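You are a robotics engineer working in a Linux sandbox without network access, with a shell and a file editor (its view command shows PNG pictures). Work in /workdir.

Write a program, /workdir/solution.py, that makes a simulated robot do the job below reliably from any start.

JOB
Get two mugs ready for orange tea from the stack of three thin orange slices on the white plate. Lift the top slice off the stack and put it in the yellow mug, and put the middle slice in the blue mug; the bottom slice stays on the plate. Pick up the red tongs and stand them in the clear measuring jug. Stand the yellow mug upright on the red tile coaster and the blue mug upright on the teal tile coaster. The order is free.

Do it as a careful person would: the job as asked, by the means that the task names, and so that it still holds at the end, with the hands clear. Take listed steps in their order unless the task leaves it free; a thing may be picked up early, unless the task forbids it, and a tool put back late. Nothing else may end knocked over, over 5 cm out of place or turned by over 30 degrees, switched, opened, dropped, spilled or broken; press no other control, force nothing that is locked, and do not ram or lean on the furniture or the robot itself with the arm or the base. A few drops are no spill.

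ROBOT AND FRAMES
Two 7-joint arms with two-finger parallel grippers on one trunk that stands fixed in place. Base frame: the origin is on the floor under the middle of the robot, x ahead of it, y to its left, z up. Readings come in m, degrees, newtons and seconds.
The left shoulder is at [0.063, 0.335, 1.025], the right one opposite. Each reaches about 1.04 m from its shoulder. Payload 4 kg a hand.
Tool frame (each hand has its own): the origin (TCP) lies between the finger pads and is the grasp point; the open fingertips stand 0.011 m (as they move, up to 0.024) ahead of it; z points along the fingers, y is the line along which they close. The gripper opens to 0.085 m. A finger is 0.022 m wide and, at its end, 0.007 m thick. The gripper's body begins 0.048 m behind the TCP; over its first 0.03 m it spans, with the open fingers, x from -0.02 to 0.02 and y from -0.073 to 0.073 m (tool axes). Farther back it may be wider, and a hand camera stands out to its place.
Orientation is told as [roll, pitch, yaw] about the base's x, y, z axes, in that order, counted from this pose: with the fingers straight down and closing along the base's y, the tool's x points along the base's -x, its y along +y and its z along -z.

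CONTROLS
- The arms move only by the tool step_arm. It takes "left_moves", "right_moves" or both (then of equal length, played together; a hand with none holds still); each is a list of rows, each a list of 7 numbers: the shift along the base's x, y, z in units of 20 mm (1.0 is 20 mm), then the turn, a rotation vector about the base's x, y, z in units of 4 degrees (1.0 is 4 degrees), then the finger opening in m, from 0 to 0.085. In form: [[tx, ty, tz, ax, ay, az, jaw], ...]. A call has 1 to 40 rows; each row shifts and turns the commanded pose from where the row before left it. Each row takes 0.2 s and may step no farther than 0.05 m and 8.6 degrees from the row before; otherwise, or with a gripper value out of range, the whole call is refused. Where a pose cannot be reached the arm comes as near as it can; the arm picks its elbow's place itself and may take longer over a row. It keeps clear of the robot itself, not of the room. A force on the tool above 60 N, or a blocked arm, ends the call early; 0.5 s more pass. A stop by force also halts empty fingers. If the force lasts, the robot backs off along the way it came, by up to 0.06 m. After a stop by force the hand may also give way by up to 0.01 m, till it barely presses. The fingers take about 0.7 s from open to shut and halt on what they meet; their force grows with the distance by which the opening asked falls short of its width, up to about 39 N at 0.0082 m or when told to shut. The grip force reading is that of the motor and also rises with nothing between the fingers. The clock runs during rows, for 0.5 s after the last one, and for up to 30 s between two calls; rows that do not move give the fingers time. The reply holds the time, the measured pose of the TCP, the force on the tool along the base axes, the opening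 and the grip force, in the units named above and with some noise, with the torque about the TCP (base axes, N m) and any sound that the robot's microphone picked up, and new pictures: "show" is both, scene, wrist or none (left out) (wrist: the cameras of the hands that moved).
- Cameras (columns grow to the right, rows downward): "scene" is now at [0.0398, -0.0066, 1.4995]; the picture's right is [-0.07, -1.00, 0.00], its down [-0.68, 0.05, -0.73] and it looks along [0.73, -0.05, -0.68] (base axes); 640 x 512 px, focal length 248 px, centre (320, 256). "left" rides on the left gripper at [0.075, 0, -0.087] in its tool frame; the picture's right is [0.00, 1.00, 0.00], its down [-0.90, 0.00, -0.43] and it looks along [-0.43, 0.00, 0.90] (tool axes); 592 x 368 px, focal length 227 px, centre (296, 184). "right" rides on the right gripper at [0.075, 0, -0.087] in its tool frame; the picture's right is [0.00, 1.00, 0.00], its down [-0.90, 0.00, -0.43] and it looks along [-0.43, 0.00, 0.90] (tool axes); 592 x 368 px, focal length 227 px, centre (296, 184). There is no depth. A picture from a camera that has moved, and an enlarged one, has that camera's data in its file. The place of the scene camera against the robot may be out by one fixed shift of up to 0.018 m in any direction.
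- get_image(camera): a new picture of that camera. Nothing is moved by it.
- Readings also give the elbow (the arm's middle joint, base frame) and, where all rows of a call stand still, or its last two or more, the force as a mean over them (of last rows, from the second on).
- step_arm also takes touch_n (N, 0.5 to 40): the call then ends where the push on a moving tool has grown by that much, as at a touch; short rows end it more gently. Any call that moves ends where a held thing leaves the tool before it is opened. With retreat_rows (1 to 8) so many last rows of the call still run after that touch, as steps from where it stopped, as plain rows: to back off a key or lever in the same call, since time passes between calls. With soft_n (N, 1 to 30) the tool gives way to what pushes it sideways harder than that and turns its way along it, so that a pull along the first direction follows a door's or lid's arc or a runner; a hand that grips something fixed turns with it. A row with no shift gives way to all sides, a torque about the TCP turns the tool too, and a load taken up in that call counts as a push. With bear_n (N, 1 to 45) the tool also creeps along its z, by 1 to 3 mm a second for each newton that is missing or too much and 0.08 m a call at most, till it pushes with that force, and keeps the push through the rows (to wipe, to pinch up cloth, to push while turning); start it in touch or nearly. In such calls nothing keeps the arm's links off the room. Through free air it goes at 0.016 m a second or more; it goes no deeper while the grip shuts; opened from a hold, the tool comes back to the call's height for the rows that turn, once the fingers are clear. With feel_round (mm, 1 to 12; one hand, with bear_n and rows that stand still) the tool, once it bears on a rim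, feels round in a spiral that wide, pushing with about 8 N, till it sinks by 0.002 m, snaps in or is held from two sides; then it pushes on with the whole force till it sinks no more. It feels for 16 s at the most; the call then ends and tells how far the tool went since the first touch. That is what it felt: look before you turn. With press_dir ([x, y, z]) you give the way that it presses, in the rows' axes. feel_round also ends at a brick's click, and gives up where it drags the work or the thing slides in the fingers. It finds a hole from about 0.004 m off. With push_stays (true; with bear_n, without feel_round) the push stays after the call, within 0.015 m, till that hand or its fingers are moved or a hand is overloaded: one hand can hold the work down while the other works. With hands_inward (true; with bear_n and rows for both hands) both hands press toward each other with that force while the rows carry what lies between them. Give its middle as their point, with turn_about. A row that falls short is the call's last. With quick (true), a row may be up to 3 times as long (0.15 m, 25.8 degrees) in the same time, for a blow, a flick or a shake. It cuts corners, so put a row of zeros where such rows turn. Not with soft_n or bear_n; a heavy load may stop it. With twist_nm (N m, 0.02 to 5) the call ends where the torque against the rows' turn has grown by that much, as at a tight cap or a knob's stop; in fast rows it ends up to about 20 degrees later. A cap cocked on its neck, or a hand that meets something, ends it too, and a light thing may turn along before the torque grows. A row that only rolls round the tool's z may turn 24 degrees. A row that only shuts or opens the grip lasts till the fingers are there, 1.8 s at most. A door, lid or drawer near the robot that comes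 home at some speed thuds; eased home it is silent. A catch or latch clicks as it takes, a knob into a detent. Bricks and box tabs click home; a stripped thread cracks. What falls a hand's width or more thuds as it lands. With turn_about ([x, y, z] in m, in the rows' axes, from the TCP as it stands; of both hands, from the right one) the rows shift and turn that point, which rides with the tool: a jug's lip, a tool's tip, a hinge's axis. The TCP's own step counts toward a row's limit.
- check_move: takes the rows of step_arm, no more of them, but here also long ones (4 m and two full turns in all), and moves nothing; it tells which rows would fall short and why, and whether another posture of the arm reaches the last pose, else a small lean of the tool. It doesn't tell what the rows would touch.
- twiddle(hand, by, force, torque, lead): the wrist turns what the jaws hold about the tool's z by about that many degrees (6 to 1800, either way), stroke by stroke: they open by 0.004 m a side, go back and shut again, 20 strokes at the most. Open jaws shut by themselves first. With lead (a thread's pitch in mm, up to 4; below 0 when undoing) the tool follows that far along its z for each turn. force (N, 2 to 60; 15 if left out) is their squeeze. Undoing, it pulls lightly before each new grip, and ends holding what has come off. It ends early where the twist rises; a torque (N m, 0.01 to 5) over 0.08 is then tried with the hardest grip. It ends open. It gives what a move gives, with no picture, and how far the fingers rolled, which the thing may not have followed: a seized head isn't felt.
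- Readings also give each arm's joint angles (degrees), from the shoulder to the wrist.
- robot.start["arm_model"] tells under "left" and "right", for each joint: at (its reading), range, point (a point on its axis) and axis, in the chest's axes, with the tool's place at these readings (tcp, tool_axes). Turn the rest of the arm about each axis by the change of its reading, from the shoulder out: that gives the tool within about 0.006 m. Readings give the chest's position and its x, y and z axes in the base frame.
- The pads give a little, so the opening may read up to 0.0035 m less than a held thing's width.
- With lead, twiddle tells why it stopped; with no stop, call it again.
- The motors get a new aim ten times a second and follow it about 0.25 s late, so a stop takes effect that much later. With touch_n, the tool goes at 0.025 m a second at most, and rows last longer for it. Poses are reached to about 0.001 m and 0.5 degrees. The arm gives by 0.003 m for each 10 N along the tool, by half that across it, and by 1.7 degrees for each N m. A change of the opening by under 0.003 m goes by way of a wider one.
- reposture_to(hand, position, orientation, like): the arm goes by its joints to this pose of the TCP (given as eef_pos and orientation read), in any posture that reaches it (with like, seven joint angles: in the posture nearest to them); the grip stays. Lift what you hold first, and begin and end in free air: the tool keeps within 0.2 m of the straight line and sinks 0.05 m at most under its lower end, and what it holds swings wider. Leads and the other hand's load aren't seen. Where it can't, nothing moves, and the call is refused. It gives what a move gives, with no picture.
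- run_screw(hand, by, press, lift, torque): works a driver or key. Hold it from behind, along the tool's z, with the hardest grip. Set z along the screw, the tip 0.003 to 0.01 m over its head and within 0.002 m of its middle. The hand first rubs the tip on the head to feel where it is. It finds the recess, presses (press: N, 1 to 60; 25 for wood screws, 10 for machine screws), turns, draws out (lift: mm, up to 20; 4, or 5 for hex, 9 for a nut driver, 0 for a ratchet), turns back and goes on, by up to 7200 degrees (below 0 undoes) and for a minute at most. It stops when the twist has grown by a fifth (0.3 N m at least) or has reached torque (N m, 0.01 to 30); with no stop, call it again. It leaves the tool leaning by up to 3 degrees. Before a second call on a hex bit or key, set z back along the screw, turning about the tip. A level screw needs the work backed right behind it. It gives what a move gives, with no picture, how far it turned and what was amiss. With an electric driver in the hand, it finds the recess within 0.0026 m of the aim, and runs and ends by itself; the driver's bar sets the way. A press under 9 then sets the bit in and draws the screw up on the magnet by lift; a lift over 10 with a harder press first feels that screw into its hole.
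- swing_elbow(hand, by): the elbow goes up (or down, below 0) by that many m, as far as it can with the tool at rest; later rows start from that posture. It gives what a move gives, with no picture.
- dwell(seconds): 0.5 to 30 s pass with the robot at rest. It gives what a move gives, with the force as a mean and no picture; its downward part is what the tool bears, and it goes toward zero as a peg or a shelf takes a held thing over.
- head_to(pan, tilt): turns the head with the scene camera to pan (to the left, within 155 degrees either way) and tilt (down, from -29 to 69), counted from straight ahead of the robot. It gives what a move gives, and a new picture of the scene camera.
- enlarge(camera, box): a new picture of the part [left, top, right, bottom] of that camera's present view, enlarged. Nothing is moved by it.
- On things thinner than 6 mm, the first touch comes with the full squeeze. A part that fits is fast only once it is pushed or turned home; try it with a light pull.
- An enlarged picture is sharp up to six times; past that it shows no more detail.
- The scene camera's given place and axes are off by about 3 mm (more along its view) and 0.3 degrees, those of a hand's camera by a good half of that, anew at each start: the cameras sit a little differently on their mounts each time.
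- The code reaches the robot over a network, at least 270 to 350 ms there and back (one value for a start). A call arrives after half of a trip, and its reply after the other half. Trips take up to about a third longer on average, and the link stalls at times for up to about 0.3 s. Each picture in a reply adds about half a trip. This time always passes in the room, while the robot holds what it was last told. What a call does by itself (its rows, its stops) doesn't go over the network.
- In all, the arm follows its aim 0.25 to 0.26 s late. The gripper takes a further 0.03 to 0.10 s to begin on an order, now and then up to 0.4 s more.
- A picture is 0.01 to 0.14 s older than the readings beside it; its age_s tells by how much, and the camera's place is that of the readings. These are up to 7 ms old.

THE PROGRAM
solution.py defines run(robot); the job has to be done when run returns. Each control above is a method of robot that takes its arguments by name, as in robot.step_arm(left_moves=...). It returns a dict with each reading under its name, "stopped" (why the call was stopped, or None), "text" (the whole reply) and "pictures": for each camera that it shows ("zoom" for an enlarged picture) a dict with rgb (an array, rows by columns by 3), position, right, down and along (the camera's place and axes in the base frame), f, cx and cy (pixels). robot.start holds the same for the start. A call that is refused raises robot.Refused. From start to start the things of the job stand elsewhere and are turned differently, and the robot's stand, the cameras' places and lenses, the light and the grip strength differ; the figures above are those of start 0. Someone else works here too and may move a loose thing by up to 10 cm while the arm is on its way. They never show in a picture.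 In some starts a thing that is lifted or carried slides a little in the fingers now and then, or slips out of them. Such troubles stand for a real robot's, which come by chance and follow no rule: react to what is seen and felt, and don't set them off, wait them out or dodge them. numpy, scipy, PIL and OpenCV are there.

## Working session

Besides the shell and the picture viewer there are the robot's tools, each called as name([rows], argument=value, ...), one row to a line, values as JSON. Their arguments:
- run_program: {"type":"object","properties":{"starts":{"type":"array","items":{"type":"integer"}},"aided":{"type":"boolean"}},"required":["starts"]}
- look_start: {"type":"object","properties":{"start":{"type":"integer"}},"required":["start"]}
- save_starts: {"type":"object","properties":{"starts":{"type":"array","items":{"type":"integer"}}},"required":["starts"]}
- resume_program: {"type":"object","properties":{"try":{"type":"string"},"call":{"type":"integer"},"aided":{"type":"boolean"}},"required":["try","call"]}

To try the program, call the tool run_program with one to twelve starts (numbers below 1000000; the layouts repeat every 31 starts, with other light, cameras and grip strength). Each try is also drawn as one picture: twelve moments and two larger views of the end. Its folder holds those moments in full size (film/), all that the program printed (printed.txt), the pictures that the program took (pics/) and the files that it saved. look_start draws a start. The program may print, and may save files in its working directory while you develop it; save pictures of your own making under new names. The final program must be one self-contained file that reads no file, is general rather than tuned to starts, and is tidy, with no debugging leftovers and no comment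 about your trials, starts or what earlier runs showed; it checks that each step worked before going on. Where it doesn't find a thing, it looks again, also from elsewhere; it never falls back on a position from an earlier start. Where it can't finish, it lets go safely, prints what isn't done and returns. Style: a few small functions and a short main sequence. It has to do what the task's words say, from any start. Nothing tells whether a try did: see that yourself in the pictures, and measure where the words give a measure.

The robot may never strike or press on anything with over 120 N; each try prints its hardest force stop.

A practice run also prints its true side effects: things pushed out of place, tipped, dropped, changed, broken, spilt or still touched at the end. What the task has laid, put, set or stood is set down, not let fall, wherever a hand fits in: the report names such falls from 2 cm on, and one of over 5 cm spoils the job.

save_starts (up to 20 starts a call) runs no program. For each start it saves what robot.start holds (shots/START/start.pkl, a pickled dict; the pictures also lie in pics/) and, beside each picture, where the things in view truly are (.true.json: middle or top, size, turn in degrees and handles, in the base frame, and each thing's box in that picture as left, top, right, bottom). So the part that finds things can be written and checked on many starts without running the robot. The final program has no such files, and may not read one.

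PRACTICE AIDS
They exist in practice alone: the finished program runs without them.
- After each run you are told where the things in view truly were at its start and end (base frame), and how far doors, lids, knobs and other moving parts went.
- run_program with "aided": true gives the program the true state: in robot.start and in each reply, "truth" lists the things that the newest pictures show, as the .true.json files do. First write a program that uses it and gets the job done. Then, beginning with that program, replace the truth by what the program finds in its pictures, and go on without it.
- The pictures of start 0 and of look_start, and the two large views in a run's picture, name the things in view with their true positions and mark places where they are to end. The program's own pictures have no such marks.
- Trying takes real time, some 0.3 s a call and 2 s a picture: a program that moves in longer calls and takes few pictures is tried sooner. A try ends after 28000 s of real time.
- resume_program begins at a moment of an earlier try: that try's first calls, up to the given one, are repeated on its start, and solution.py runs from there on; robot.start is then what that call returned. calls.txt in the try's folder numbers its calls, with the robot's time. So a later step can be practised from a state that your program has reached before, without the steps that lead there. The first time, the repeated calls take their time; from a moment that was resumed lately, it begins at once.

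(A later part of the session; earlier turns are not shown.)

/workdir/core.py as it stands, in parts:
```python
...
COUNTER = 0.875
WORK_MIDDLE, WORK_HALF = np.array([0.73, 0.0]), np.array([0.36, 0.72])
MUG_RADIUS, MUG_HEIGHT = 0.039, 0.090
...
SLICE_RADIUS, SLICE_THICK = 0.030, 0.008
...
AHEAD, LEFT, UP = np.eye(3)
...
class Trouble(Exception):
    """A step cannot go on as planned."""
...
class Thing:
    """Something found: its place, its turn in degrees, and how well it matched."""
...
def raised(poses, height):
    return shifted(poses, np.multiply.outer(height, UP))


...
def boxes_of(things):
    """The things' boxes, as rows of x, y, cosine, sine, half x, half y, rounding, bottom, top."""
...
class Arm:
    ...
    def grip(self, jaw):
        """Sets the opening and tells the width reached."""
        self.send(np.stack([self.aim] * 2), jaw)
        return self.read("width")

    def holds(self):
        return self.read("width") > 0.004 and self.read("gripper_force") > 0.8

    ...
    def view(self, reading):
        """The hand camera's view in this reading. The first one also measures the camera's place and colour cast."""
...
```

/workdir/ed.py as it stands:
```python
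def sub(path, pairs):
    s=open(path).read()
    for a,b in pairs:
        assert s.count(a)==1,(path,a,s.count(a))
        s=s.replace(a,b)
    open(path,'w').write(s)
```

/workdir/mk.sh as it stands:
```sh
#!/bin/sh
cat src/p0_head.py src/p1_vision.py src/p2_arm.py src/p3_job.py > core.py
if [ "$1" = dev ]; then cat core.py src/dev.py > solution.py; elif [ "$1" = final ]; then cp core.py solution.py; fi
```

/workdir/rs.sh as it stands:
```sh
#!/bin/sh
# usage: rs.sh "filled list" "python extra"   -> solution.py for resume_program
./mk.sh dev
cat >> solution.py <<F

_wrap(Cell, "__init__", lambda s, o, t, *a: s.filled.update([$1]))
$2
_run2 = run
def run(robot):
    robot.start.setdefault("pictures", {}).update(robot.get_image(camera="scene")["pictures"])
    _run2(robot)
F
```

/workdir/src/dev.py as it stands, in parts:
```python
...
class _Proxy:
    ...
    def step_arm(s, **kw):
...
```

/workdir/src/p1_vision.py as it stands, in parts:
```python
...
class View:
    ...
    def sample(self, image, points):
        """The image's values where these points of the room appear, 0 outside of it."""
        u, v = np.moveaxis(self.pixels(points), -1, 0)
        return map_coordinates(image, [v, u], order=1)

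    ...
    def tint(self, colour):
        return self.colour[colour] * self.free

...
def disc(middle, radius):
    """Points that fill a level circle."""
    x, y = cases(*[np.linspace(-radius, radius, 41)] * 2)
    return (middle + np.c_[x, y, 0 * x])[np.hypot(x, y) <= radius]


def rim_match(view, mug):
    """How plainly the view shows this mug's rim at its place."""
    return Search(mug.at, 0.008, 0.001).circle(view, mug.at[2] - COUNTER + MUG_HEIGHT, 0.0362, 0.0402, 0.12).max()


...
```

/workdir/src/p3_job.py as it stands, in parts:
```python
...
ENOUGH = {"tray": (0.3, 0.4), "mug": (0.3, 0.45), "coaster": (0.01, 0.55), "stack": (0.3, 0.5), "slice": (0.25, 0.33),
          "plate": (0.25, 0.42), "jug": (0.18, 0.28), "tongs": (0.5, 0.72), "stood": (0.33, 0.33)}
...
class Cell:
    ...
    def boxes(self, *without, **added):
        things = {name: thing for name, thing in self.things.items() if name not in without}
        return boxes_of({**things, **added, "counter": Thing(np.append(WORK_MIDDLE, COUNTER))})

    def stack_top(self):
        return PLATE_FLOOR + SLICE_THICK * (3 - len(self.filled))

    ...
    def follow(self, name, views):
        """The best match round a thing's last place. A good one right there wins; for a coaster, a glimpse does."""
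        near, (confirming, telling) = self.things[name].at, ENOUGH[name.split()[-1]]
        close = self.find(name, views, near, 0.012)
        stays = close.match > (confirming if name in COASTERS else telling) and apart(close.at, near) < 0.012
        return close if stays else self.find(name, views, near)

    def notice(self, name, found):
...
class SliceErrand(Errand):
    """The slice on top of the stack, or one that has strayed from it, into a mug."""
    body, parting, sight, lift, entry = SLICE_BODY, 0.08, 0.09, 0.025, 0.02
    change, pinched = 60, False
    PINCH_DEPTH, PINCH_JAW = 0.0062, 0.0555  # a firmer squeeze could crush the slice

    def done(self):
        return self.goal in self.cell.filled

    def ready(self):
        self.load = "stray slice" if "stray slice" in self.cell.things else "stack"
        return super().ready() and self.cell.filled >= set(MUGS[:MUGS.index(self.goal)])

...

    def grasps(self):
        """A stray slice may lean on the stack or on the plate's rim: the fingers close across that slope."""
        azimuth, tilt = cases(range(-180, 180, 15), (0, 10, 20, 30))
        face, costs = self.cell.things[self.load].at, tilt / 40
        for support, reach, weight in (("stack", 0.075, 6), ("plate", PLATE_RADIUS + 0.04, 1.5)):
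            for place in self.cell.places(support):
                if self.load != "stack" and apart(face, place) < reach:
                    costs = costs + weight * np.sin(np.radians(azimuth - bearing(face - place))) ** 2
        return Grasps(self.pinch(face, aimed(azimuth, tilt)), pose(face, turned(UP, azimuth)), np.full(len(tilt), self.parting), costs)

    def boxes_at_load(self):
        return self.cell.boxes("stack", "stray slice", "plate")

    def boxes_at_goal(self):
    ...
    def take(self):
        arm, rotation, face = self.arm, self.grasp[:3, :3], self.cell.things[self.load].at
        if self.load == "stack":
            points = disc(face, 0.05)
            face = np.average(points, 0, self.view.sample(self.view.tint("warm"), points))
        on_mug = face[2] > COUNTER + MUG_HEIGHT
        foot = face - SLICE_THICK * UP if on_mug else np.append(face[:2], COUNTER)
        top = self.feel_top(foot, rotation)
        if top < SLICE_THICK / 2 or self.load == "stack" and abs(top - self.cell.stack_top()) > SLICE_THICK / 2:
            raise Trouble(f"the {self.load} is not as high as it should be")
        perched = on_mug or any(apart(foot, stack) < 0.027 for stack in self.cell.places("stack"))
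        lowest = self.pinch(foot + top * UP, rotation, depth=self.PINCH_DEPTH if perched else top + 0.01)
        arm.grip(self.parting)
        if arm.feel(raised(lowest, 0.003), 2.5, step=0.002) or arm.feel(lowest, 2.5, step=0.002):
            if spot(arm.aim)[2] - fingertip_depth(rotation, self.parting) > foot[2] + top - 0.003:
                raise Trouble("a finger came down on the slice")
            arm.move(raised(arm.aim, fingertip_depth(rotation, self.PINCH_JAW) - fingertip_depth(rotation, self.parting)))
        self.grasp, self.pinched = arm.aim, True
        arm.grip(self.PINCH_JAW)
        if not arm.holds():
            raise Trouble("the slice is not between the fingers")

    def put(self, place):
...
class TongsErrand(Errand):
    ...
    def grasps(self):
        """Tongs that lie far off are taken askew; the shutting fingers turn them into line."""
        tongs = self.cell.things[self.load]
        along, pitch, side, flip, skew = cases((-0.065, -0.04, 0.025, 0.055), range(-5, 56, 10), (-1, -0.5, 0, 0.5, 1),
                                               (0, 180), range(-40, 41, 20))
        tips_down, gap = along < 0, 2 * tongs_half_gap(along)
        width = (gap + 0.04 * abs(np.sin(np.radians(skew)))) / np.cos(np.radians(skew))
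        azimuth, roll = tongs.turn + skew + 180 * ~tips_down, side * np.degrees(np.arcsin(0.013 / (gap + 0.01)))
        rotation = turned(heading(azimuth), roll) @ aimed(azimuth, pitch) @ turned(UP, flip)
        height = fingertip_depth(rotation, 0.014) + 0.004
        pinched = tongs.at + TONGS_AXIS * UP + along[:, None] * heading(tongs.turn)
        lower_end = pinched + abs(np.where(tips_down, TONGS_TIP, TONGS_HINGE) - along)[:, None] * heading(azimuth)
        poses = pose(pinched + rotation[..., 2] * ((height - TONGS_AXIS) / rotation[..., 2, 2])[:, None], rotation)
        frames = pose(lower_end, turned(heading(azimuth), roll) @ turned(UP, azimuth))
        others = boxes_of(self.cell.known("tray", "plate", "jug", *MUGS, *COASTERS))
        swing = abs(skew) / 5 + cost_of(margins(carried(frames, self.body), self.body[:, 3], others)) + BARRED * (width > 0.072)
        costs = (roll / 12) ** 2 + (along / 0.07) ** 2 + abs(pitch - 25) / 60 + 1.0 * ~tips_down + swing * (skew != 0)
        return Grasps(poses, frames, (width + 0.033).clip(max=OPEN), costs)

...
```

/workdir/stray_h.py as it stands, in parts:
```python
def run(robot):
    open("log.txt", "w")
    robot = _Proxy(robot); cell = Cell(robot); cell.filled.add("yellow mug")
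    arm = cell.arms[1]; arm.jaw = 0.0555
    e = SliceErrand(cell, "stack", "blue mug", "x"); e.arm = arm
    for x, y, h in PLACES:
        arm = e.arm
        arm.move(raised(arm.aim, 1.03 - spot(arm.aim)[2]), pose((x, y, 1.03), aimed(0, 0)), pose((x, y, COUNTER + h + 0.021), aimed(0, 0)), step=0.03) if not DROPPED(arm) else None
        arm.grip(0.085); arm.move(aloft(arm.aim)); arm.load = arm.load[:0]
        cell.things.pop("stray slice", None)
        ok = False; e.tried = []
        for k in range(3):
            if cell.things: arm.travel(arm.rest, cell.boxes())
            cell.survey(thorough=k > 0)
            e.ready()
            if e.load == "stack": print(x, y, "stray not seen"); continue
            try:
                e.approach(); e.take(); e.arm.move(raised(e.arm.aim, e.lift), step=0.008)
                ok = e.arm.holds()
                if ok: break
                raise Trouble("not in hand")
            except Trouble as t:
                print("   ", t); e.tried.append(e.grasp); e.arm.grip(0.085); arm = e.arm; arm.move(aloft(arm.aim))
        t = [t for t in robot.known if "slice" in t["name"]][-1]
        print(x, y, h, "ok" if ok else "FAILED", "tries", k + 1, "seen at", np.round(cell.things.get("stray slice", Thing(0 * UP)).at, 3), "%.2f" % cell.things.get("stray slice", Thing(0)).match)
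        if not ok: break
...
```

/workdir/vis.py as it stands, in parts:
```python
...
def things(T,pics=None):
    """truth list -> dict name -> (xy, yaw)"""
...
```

```bash
cd /workdir && cat runs/0{08,09,10,18}_*/log.txt | awk '$4==2 && / jaw 0\.0(66|80) /{for(i=1;i<=NF;i++) if($i=="jaw"){d=($(i+3)-$(i+1))*1000; n++; if(d>2||d<-2) print $1,$(i+1),$(i+3),$(i+5)}} END{print n}' | tail -12 | tr '\n' '|'; cat > solution.py <<'E'
import numpy as np
def run(robot):
    def g(jaws, dz=0, turn=0):
        return robot.step_arm(right_moves=[[0,0,dz/20/len(jaws),0,0,turn/4/len(jaws),float(j)] for j in jaws])
    g([0.08]*2, 0.8)
    V = {"A80x2": (None, lambda a: g([a]*2)), "B10x2": (.0105, lambda a: g([a]*2)), "C10x1": (.0105, lambda a: g([a])), "D6x1": (.006, lambda a: g([a])),
         "E80x1": (None, lambda a: g([a])), "Framp": (.0105, lambda a: g(np.linspace(a+.0105, a, 8)[1:], 0.07))}
    R = {k: [] for k in V}
    for d in range(2):
        ask = 0.0555
        for i in range(10):
            for k, (wide, close) in V.items():
                g([0.08 if wide is None else ask + wide], -0.07 * (k == "A80x2"))
                o = close(ask); w, f = o["right_width"], o["right_gripper_force"]
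                bad = o["stopped"] or f < 1.0 or f > 12
                R[k].append("%.1f/%.0f%s" % ((w - ask) * 1000, f, "L" if o["stopped"] else "") if bad else ".")
                while bad and ask > 0.042:
                    g([ask + .0105]); o = g([ask]); bad = o["right_gripper_force"] < 2.2
                    ask -= 0.001 * bad
        print("ask", ask); g([0.08]); g([0.08]*12, 0, -90 * (1 - d))
    for k in R: print(k, " ".join(R[k]))
E
```

```text
256|
```

resume_program(try="018_start46", call=19, aided=true)

```text
start 46: the program ran to its end; ended at 573 s after 341 calls; force stops 0; side effects: slice broken; picture: runs/027_start46/film.png
truly, at the start (base frame, m): orange slice middle [0.56, -0.332, 0.9], turned 90.0 degrees; mug middle [0.532, 0.154, 0.92], turned -7.0 degrees; orange slice middle [0.56, -0.332, 0.892], turned 90.0 degrees; mug middle [0.446, -0.081, 0.92], turned -87.0 degrees; tongs middle [0.718, 0.426, 0.89], turned 107.0 degrees; measuring jug middle [0.517, 0.408, 0.947], turned -71.0 degrees; tile coaster middle [0.77, 0.092, 0.879], turned -48.0 degrees; tile coaster middle [0.857, -0.055, 0.879], turned -162.0 degrees; fruit plate middle [0.577, -0.302, 0.884], turned 90.0 degrees; orange slice middle [0.56, -0.332, 0.884], turned 90.0 degrees
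truly, at the end (base frame, m): orange slice middle [0.563, -0.331, 0.9], turned 90.0 degrees; mug middle [0.532, 0.154, 0.92], turned -7.0 degrees; orange slice middle [0.564, -0.334, 0.892], turned 90.0 degrees; mug middle [0.446, -0.081, 0.92], turned -87.0 degrees; tongs middle [0.718, 0.426, 0.89], turned 107.0 degrees; measuring jug middle [0.517, 0.408, 0.947], turned -71.0 degrees; tile coaster middle [0.77, 0.092, 0.879], turned -48.0 degrees; tile coaster middle [0.857, -0.055, 0.879], turned -162.0 degrees; orange slice middle [0.56, -0.332, 0.884], turned 90.0 degrees; fruit plate middle [0.577, -0.302, 0.884], turned 90.0 degrees; repellent bottle middle [0.58, 0.735, 0.953], turned 16.0 degrees; candle jar lid middle [0.675, 0.72, 0.97], turned 90.0 degrees; hand gel bottle middle [0.585, 0.66, 0.975], turned -18.0 degrees; citronella candle jar middle [0.675, 0.72, 0.925], turned 90.0 degrees; tea tin lid middle [0.652, 0.64, 0.948], turned 90.0 degrees; cutlery top drawer middle [0.651, -0.522, 0.59], slid to 0.0 (shut 0.0, open 0.425)
truly, parts that move: cutlery top drawer slides from 0 (shut) to 425 (open) mm: 0 at the start, 0 to 0 on the way, 0 at the end
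ask 0.04349999999999999
ask 0.04149999999999999
A80x2 . -4.0/23 . . . . 0.3/1L . . . . -3.4/25 0.5/1L . 2.8/0L . . . 0.8/2L .
B10x2 . 0.7/1L . . . 0.5/2L . . . . . . . . . . . . . .
C10x1 . 0.5/0 0.8/2L . . . . . . . 0.8/1L . . . . . . . . .
D6x1 . . . 0.8/3L . . . 0.6/2L . . . . . . . . . . 0.5/2L 1.0/2L
E80x1 . . . . . . . 0.2/2L . . . . . . . . . . . 3.0/0L
Framp . 0.9/2L . . . . -1.0/26 . . . . 0.4/2L . . . -1.5/31 . . -1.4/28 -2.0/30
```

```bash
cd /workdir && python3 - <<'E'
from ed import sub
sub('src/p1_vision.py',[
('''def rim_match(view, mug):''','''def warm_share(views, face):
    """How much of a slice's face at this place has its colour, as far as the views show it."""
    points = disc(face, SLICE_RADIUS - 0.003)
    warm, seen = np.sum([(view.sample(view.tint("warm"), points), view.sample(view.free, points)) for view in views], (0, 2))
    return warm / max(seen, len(points) / 2)


def rim_match(view, mug):''')])
sub('src/p3_job.py',[
('''        things = {name: thing for name, thing in self.things.items() if name not in without}
        return boxes_of({**things, **added, "counter": Thing(np.append(WORK_MIDDLE, COUNTER))})
''','''        things = {**self.things, **added, "counter": Thing(np.append(WORK_MIDDLE, COUNTER))}
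        return boxes_of({name: thing for name, thing in things.items() if name not in without})
'''),
('''        """The best match round a thing's last place. A good one right there wins; for a coaster, a glimpse does."""
        near, (confirming, telling) = self.things[name].at, ENOUGH[name.split()[-1]]
''','''        """The best match round a thing's last place. A good one right there wins; for a coaster, a glimpse does.
        The stack keeps its place while that is filled, so that a stray slice beside it is not taken for it."""
        near, (confirming, telling) = self.things[name].at, ENOUGH[name.split()[-1]]
        if name == "stack" and warm_share(views, face := np.append(near[:2], COUNTER + self.stack_top())) > 0.75:
            return Thing(face, match=1.0)
'''),
('0.0062, 0.0555  #','0.0062, 0.056  #'),
('''        return self.cell.boxes("stack", "stray slice", "plate")
''','''        return self.cell.boxes("stack", "stray slice", "plate", "counter")
'''),
('''    def grasps(self):
        """A stray slice may lean''','''    def on_mug(self):
        return self.cell.things[self.load].at[2] > COUNTER + MUG_HEIGHT

    def opened(self, poses, jaw):
        """Beside a stray slice, the open fingers go down to the counter."""
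        return poses if self.load == "stack" or self.on_mug() else raised(poses, -0.02)

    def grasps(self):
        """A stray slice may lean'''),
('''        on_mug = face[2] > COUNTER + MUG_HEIGHT
        foot = face - SLICE_THICK * UP if on_mug else''','''        foot = face - SLICE_THICK * UP if self.on_mug() else'''),
('perched = on_mug or','perched = self.on_mug() or'),
('''        arm.grip(self.PINCH_JAW)
        if not arm.holds():
            raise Trouble("the slice is not between the fingers")
''','''        for _ in range(2):
            arm.grip(self.PINCH_JAW + 0.01)
            arm.grip(self.PINCH_JAW)
            if arm.holds():
                return
        raise Trouble("the slice is not between the fingers")
''')])
E
./mk.sh dev; cat stray_h.py >> solution.py; cat >> solution.py <<'E'
PLACES = [(0.56, -0.315, 0.03), (0.535, -0.25, 0.03), (0.50, -0.052, 0.10), (0.565, -0.222, 0.03), (0.575, -0.264, 0.025), (0.70, 0.10, 0.04), (0.70, 0.31, 0.05)]
E
sed -i 's/if e.load == "stack": print(x, y, "stray not seen"); continue/if e.load == "stack": print(x, y, "stray not seen")/; s/    arm = cell.arms\[1\]; arm.jaw = 0.0555/    arm = cell.arms[1]; arm.jaw = 0.0555; cell.things["stack"] = Thing(np.array([.561, -.264, .896]))/; s/            if cell.things: arm.travel/            if len(cell.things) > 1: arm.travel/' solution.py stray_h.py
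```

```text
(no output)
```

resume_program(try="018_start40", call=87, aided=true)

```text
start 40: the program crashed; ended at 629 s after 125 calls; force stops 0; side effects: none; picture: runs/028_start40/film.png
truly, at the start (base frame, m): orange slice middle [0.56, -0.264, 0.9], turned 90.0 degrees; mug middle [0.506, 0.269, 0.92], turned 176.0 degrees; orange slice middle [0.56, -0.264, 0.892], turned 90.0 degrees; mug middle [0.502, 0.018, 0.92], turned -17.0 degrees; tongs middle [0.735, 0.322, 0.89], turned 5.0 degrees; measuring jug middle [0.474, 0.435, 0.947], turned 90.0 degrees; tile coaster middle [0.857, -0.066, 0.879], turned -50.0 degrees; tile coaster middle [0.798, 0.098, 0.879], turned 37.0 degrees
truly, at the end (base frame, m): orange slice middle [0.524, 0.268, 0.885], turned 86.0 degrees; mug middle [0.506, 0.269, 0.92], turned 176.0 degrees; orange slice middle [0.578, -0.264, 0.892], turned 164.0 degrees; mug middle [0.502, 0.018, 0.92], turned -17.0 degrees; tongs middle [0.735, 0.322, 0.89], turned 5.0 degrees; measuring jug middle [0.474, 0.435, 0.947], turned 90.0 degrees; tile coaster middle [0.857, -0.066, 0.879], turned -50.0 degrees; tile coaster middle [0.798, 0.098, 0.879], turned 37.0 degrees; orange slice middle [0.561, -0.262, 0.884], turned 90.0 degrees; fruit plate middle [0.577, -0.234, 0.884], turned 90.0 degrees; repellent bottle middle [0.58, 0.685, 0.953], turned 16.0 degrees; candle jar lid middle [0.675, 0.67, 0.97], turned 90.0 degrees; hand gel bottle middle [0.585, 0.61, 0.975], turned -18.0 degrees; citronella candle jar middle [0.675, 0.67, 0.925], turned 90.0 degrees; tea tin lid middle [0.652, 0.59, 0.948], turned 90.0 degrees; plate drawer middle [0.665, -0.056, 0.64], slid to 0.0 (shut 0.0,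 open 0.425)
truly, parts that move: plate drawer slides from 0 (shut) to 425 (open) mm: 0 at the start, 0 to 0 on the way, 0 at the end; cutlery top drawer slides from 0 (shut) to 425 (open) mm: 0 at the start, 0 to 0 on the way, 0 at the end
0.56 -0.315 0.03 ok tries 1 seen at [ 0.561 -0.318  0.895] 0.86
0.535 -0.25 0.03 ok tries 1 seen at [ 0.536 -0.252  0.895] 0.48
0.5 -0.052 0.1 ok tries 1 seen at [ 0.503 -0.053  0.895] 0.88
0.565 -0.222 0.03 ok tries 1 seen at [ 0.555 -0.221  0.895] 0.76
0.575 -0.264 stray not seen
0.575 -0.264 0.025 ok tries 1 seen at [0. 0. 0.] 0.00
Traceback (most recent call last):
  File "solution.py", line 1377, in run
    arm.move(raised(arm.aim, 1.03 - spot(arm.aim)[2]), pose((x, y, 1.03), aimed(0, 0)), pose((x, y, COUNTER + h + 0.021), aimed(0, 0)), step=0.03) if not DROPPED(arm) else None
    ~~~~~~~~^^^^^^^^^^^^^^^^^^^^^^^^^^^^^^^^^^^^^^^^^^^^^^^^^^^^^^^^^^^^^^^^^^^^^^^^^^^^^^^^^^^^^^^^^^^^^^^^^^^^^^^^^^^^^^^^^^^^^^^^^^^^^^^^^^^^^^
  File "solution.py", line 670, in move
    raise Trouble(f"the {self.side} arm fell short or was stopped: {self.reading['stopped']}")
<run_path>.Trouble: the right arm fell short or was stopped: stopped in row 5 (right hand): the held thing left the tool; the commanded pose is now the measured one
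```

```bash
cd /workdir && sed 's/ J \[[^]]*\]//' runs/028_start40/log.txt | grep -E "jaw 0.056|TOP|T orange|PLAN" | tail -9 | cut -c1-170;  sed 's/ J \[[^]]*\]//' runs/028_start40/log.txt | grep -E " 2  .*jaw 0.056" | cut -c1-130
```

```text
  PLAN right 0.38 [ 0.561 -0.264  0.909] az0 t0 xaz0 0.4s
  PLAN right 0.38 [ 0.561 -0.264  0.909] az0 t0 xaz0 0.4s
  PLAN right 0.38 [ 0.561 -0.264  0.909] az0 t0 xaz0 0.4s
  TOP 0.0207 [ 0.5686 -0.2639]
123 t625 r 2  [ 0.57  -0.264  0.909] err [0.5 -0.1 -0.5] jaw 0.056 w 0.0569 g 2 F [1 0 1] 
124 t627 r 5  [ 0.569 -0.264  0.934] err [-0.9 -0.4 -0.7] jaw 0.056 w 0.0569 g 2 F [1 0 -1] 
      T orange slice [0.576, -0.264, 0.917] yaw 176.0 tilt 0 [0.913, 0.921] tool [7.3 0.1 16.6]
125 t628 r 22  [ 0.569 -0.264  1.004] err [-130.6 -363.7 67.5] jaw 0.056 w 0.0561 g 0 F [-1 1 3] stopped in row 5 (right hand): the held thing left the tool; the commande
      T orange slice [0.578, -0.264, 0.892] yaw 164.0 tilt 0 [0.888, 0.896] tool [7.8 0.5 111.6]
23 t325 r 2  [ 0.561 -0.318  0.912] err [0.1 1.0 -0.5] jaw 0.056 w 0.0568 g 2 F [-0 -1 1] stopped in row 2 (right hand): the held 
48 t400 r 2  [ 0.536 -0.253  0.9  ] err [-0.8 -0.6 0.6] jaw 0.056 w 0.0577 g 2 F [-0 0 -1] stopped in row 2 (right hand): the held
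73 t476 r 2  [ 0.502 -0.051  0.898] err [-0.2 -0.3 0.1] jaw 0.056 w 0.0573 g 3 F [0 -0 0] stopped in row 2 (right hand): the held 
98 t552 r 2  [ 0.557 -0.221  0.9  ] err [0.8 0.3 -0.1] jaw 0.056 w 0.0570 g 2 F [0 -0 1] 
123 t625 r 2  [ 0.57  -0.264  0.909] err [0.5 -0.1 -0.5] jaw 0.056 w 0.0569 g 2 F [1 0 1] 
```

```bash
cd /workdir && sed -i 's/0.0062, 0.056  #/0.0062, 0.0555  #/' src/p3_job.py && ./rs.sh '"yellow mug", "blue mug"' 'CLOCK_CAP = 560' && sed -i 's/(0, 180), range(-40, 41, 20))/(0, 180), (-40, 40))/' solution.py && grep -c "(0, 180), (-40, 40))" solution.py
```

```text
1
```

resume_program(try="018_start33", call=118, aided=true)

```text
start 33: the program ran to its end; ended at 506 s after 44 calls; force stops 0; side effects: none; picture: runs/029_start33/film.png
truly, at the start (base frame, m): orange slice middle [0.497, -0.31, 0.9], turned 90.0 degrees; mug middle [0.435, 0.081, 0.92], turned 92.0 degrees; orange slice middle [0.497, -0.31, 0.892], turned 90.0 degrees; mug middle [0.571, 0.007, 0.92], turned 52.0 degrees; tongs middle [0.701, 0.36, 0.89], turned -151.0 degrees; measuring jug middle [0.453, 0.369, 0.947], turned -84.0 degrees; tile coaster middle [0.721, 0.108, 0.879], turned -26.0 degrees; tile coaster middle [0.708, -0.116, 0.879], turned -19.0 degrees; fruit plate middle [0.514, -0.28, 0.884], turned 90.0 degrees; orange slice middle [0.497, -0.31, 0.884], turned 90.0 degrees
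truly, at the end (base frame, m): mug middle [0.727, 0.126, 0.928], turned 64.0 degrees; mug middle [0.72, -0.1, 0.928], turned 48.0 degrees; tongs middle [0.456, 0.342, 1.009], turned 118.0 degrees; measuring jug middle [0.453, 0.369, 0.947], turned -84.0 degrees; tile coaster middle [0.721, 0.108, 0.879], turned -26.0 degrees; tile coaster middle [0.708, -0.116, 0.879], turned -19.0 degrees; coffee bag middle [0.62, -0.94, 0.937], turned 75.0 degrees; repellent bottle middle [0.58, 0.685, 0.953], turned 16.0 degrees; candle jar lid middle [0.675, 0.67, 0.97], turned 90.0 degrees; hand gel bottle middle [0.585, 0.61, 0.975], turned -18.0 degrees; citronella candle jar middle [0.675, 0.67, 0.925], turned 90.0 degrees; tea tin lid middle [0.652, 0.59, 0.948], turned 90.0 degrees; tea tin middle [0.652, 0.59, 0.914], turned 90.0 degrees; rattan tray middle [0.72, 0.64, 0.902], turned -180.0 degrees
truly, parts that move: plate drawer slides from 0 (shut) to 425 (open) mm: 0 at the start, 0 to 0 on the way, 0 at the end
Not done: the yellow mug on the red coaster, the blue mug on the teal coaster
```

```bash
cd /workdir && sed 's/ J \[[^]]*\]//; s/stopped in row \([0-9]*\) ([a-z]* hand): the force on the tool.*/TOUCH r\1/' runs/029_start33/log.txt | grep -vE "both|reposture| F (stack|stray|plate|tray)" | cut -c1-140 | sed -n '8,62p' | grep -vE "T (tile|fruit|orange)"
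```

```text
SURVEY {}
    F yellow mug [0.721 0.107 0.875] 64 m0.76  0.9s
    F blue mug [ 0.711  -0.1205  0.875 ] 52 m0.79  0.9s
    F red coaster [0.721 0.108 0.875] 64 m0.47  0.2s
    F teal coaster [ 0.708 -0.115  0.875] 71 m0.26  0.2s
    F jug [0.4495 0.3835 0.875 ] -84 m0.43  1.2s
    F tongs [0.6942 0.3753 0.875 ] -152 m0.93  1.1s
    F yellow mug [0.7205 0.1025 0.875 ] 64 m0.83 d[-0.5 -4.5 0.0] 0.7s
    F blue mug [ 0.711  -0.1205  0.875 ] 52 m0.79 d[0.0 -0.0 0.0] 0.7s
    F red coaster [0.72  0.108 0.875] 64 m0.13  0.2s
    F teal coaster [ 0.708 -0.115  0.875] 71 m0.31  0.2s
    F jug [0.4505 0.3825 0.875 ] -84 m0.60 d[1.0 -1.0 0.0] 0.9s
    F tongs [0.6942 0.3753 0.875 ] -152 m0.93 d[-0.0 0.0 0.0] 0.2s
ERRAND the tongs in the jug
  PLAN left 13.79 [0.747 0.406 0.907] az3 t12 xaz69 0.2s
  PLAN right 265.86 [0.663 0.347 0.906] az61 t45 xaz75 0.2s
13 t398 l 16  [0.734 0.405 1.06 ] err [0.8 0.4 0.0] jaw 0.085 w 0.0854 g 0 F [-1 0 0] 
14 t399 swing_elbow left [0.7337, 0.4054, 1.0602] 
15 t400 l 1 look [0.734 0.405 1.06 ] err [0.7 0.5 0.2] jaw 0.085 w 0.0854 g 0 F [2 1 -0] 
    F tongs [0.6921 0.3702 0.875 ] -151 m0.78 d[-2.0 -5.1 0.0] 0.1s
  PLAN left 13.93 [0.745 0.402 0.907] az4 t12 xaz70 0.2s
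16 t405 l 15 touch [0.73  0.4   0.994] err [0.2 0.1 -0.5] jaw 0.085 w 0.0854 g 0 F [1 -0 -0] 
17 t406 l 1 look [0.73  0.4   0.995] err [0.3 0.1 -0.3] jaw 0.085 w 0.0854 g 0 F [0 0 -0] 
    F tongs [0.6926 0.3706 0.875 ] -151 m0.71 d[0.4 0.4 0.0] 0.1s
    F tongs [0.6926 0.3706 0.875 ] -151 m0.71 d[0.4 0.4 0.0] 0.2s
  PLAN left 13.79 [0.745 0.402 0.907] az4 t12 xaz70 0.2s
18 t408 l 5  [0.746 0.402 0.94 ] err [1.0 0.3 -1.1] jaw 0.085 w 0.0854 g 0 F [-0 0 0] 
19 t411 l 8 touch [0.745 0.402 0.908] err [0.9 0.5 -0.1] jaw 0.085 w 0.0854 g 0 F [0 -0 0] 
20 t416 l 5  [0.745 0.402 0.908] err [1.2 0.5 0.1] jaw 0.014 w 0.0141 g 11 F [-0 0 0] 
      T tongs [0.723, 0.343, 0.891] yaw -118.0 tilt 10 [0.868, 0.914] tool [-64.2 -2.8 11.0]
21 t417 l 2  [0.745 0.402 0.908] err [1.2 0.5 0.0] jaw 0.000 w 0.0141 g 37 F [-0 1 -0] 
22 t420 l 6  [0.745 0.402 0.947] err [1.6 0.6 -0.8] jaw 0.000 w 0.0141 g 37 F [-0 0 -1] 
      T tongs [0.724, 0.343, 0.93] yaw -118.0 tilt 10 [0.906, 0.954] tool [-64.2 -2.1 11.1]
  PLACE [0.465 0.358 1.075] az-60 t78 xaz-60 0.0s
23 t426 l 24  [0.487 0.222 1.252] err [0.6 1.7 -0.3] jaw 0.000 w 0.0141 g 37 F [-0 -0 -1] 
      T tongs [0.488, 0.225, 1.187] yaw 94.0 tilt 74 [1.051, 1.322] tool [-64.3 -2.9 11.5]
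24 t427 l 1 look [0.486 0.221 1.252] err [0.5 1.4 -0.5] jaw 0.000 w 0.0141 g 38 F [1 0 -2] 
  PLACE [0.465 0.358 1.075] az-60 t78 xaz-60 0.0s
25 t432 l 14  [0.465 0.359 1.251] err [0.8 1.0 -1.2] jaw 0.000 w 0.0141 g 37 F [1 0 -2] 
      T tongs [0.467, 0.362, 1.186] yaw 93.0 tilt 74 [1.051, 1.321] tool [-64.3 -2.8 12.2]
26 t0 enlarge None 
    F jug [0.4425 0.369  0.875 ] 126 m0.33 d[-8.0 -13.5 0.0] 0.2s
27 t441 l 40 touch [0.465 0.359 1.079] err [1.7 1.7 23.4] jaw 0.000 w 0.0141 g 37 F [0 -1 -1] TOUCH r37
      T tongs [0.466, 0.362, 1.014] yaw 94.0 tilt 74 [0.878, 1.149] tool [-64.2 -1.9 11.3]
28 t446 l 8  [0.465 0.359 1.079] err [0.0 0.0 -0.2] jaw 0.060 w 0.0600 g 0 F [0 1 0] 
      T tongs [0.456, 0.342, 1.009] yaw 118.0 tilt 68 [0.879, 1.14] tool [-66.3 16.6 24.3]
29 t447 l 2  [0.465 0.359 1.079] err [0.0 0.0 -0.2] jaw 0.085 w 0.0852 g 0 F [-0 0 0] 
30 t451 l 14  [0.402 0.47  1.107] err [-0.0 0.5 0.7] jaw 0.085 w 0.0852 g 0 F [-0 -1 0] 
31 t452 l 1  [0.402 0.469 1.107] err [-0.0 0.3 0.6] jaw 0.085 w 0.0852 g 0 F [-0 -1 -0] 
32 t457 l 18  [0.499 0.851 1.22 ] err [-0.8 0.8 0.5] jaw 0.085 w 0.0852 g 0 F [-0 -0 -1] 
END True
SURVEY {'thorough': False}
```

```bash
cd /workdir && ./mk.sh dev && grep -c "range(-40, 41, 20)" solution.py && timeout 550 python3 tq.py 2>&1 | grep '!!!' | cut -c1-200
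```

```text
1
4 tongs jug l 4.7 az  34 t 55 r   0 | az  45 t 52 r 180 rise 0.33 len 0.73 xmin 0.47 HINGE roll 0 | J2 70 J3 29 J5 56 J6 29 J7 88 gap 0.07 clear 0.039 0.014 1.2s !!! the left arm finds no free way
```

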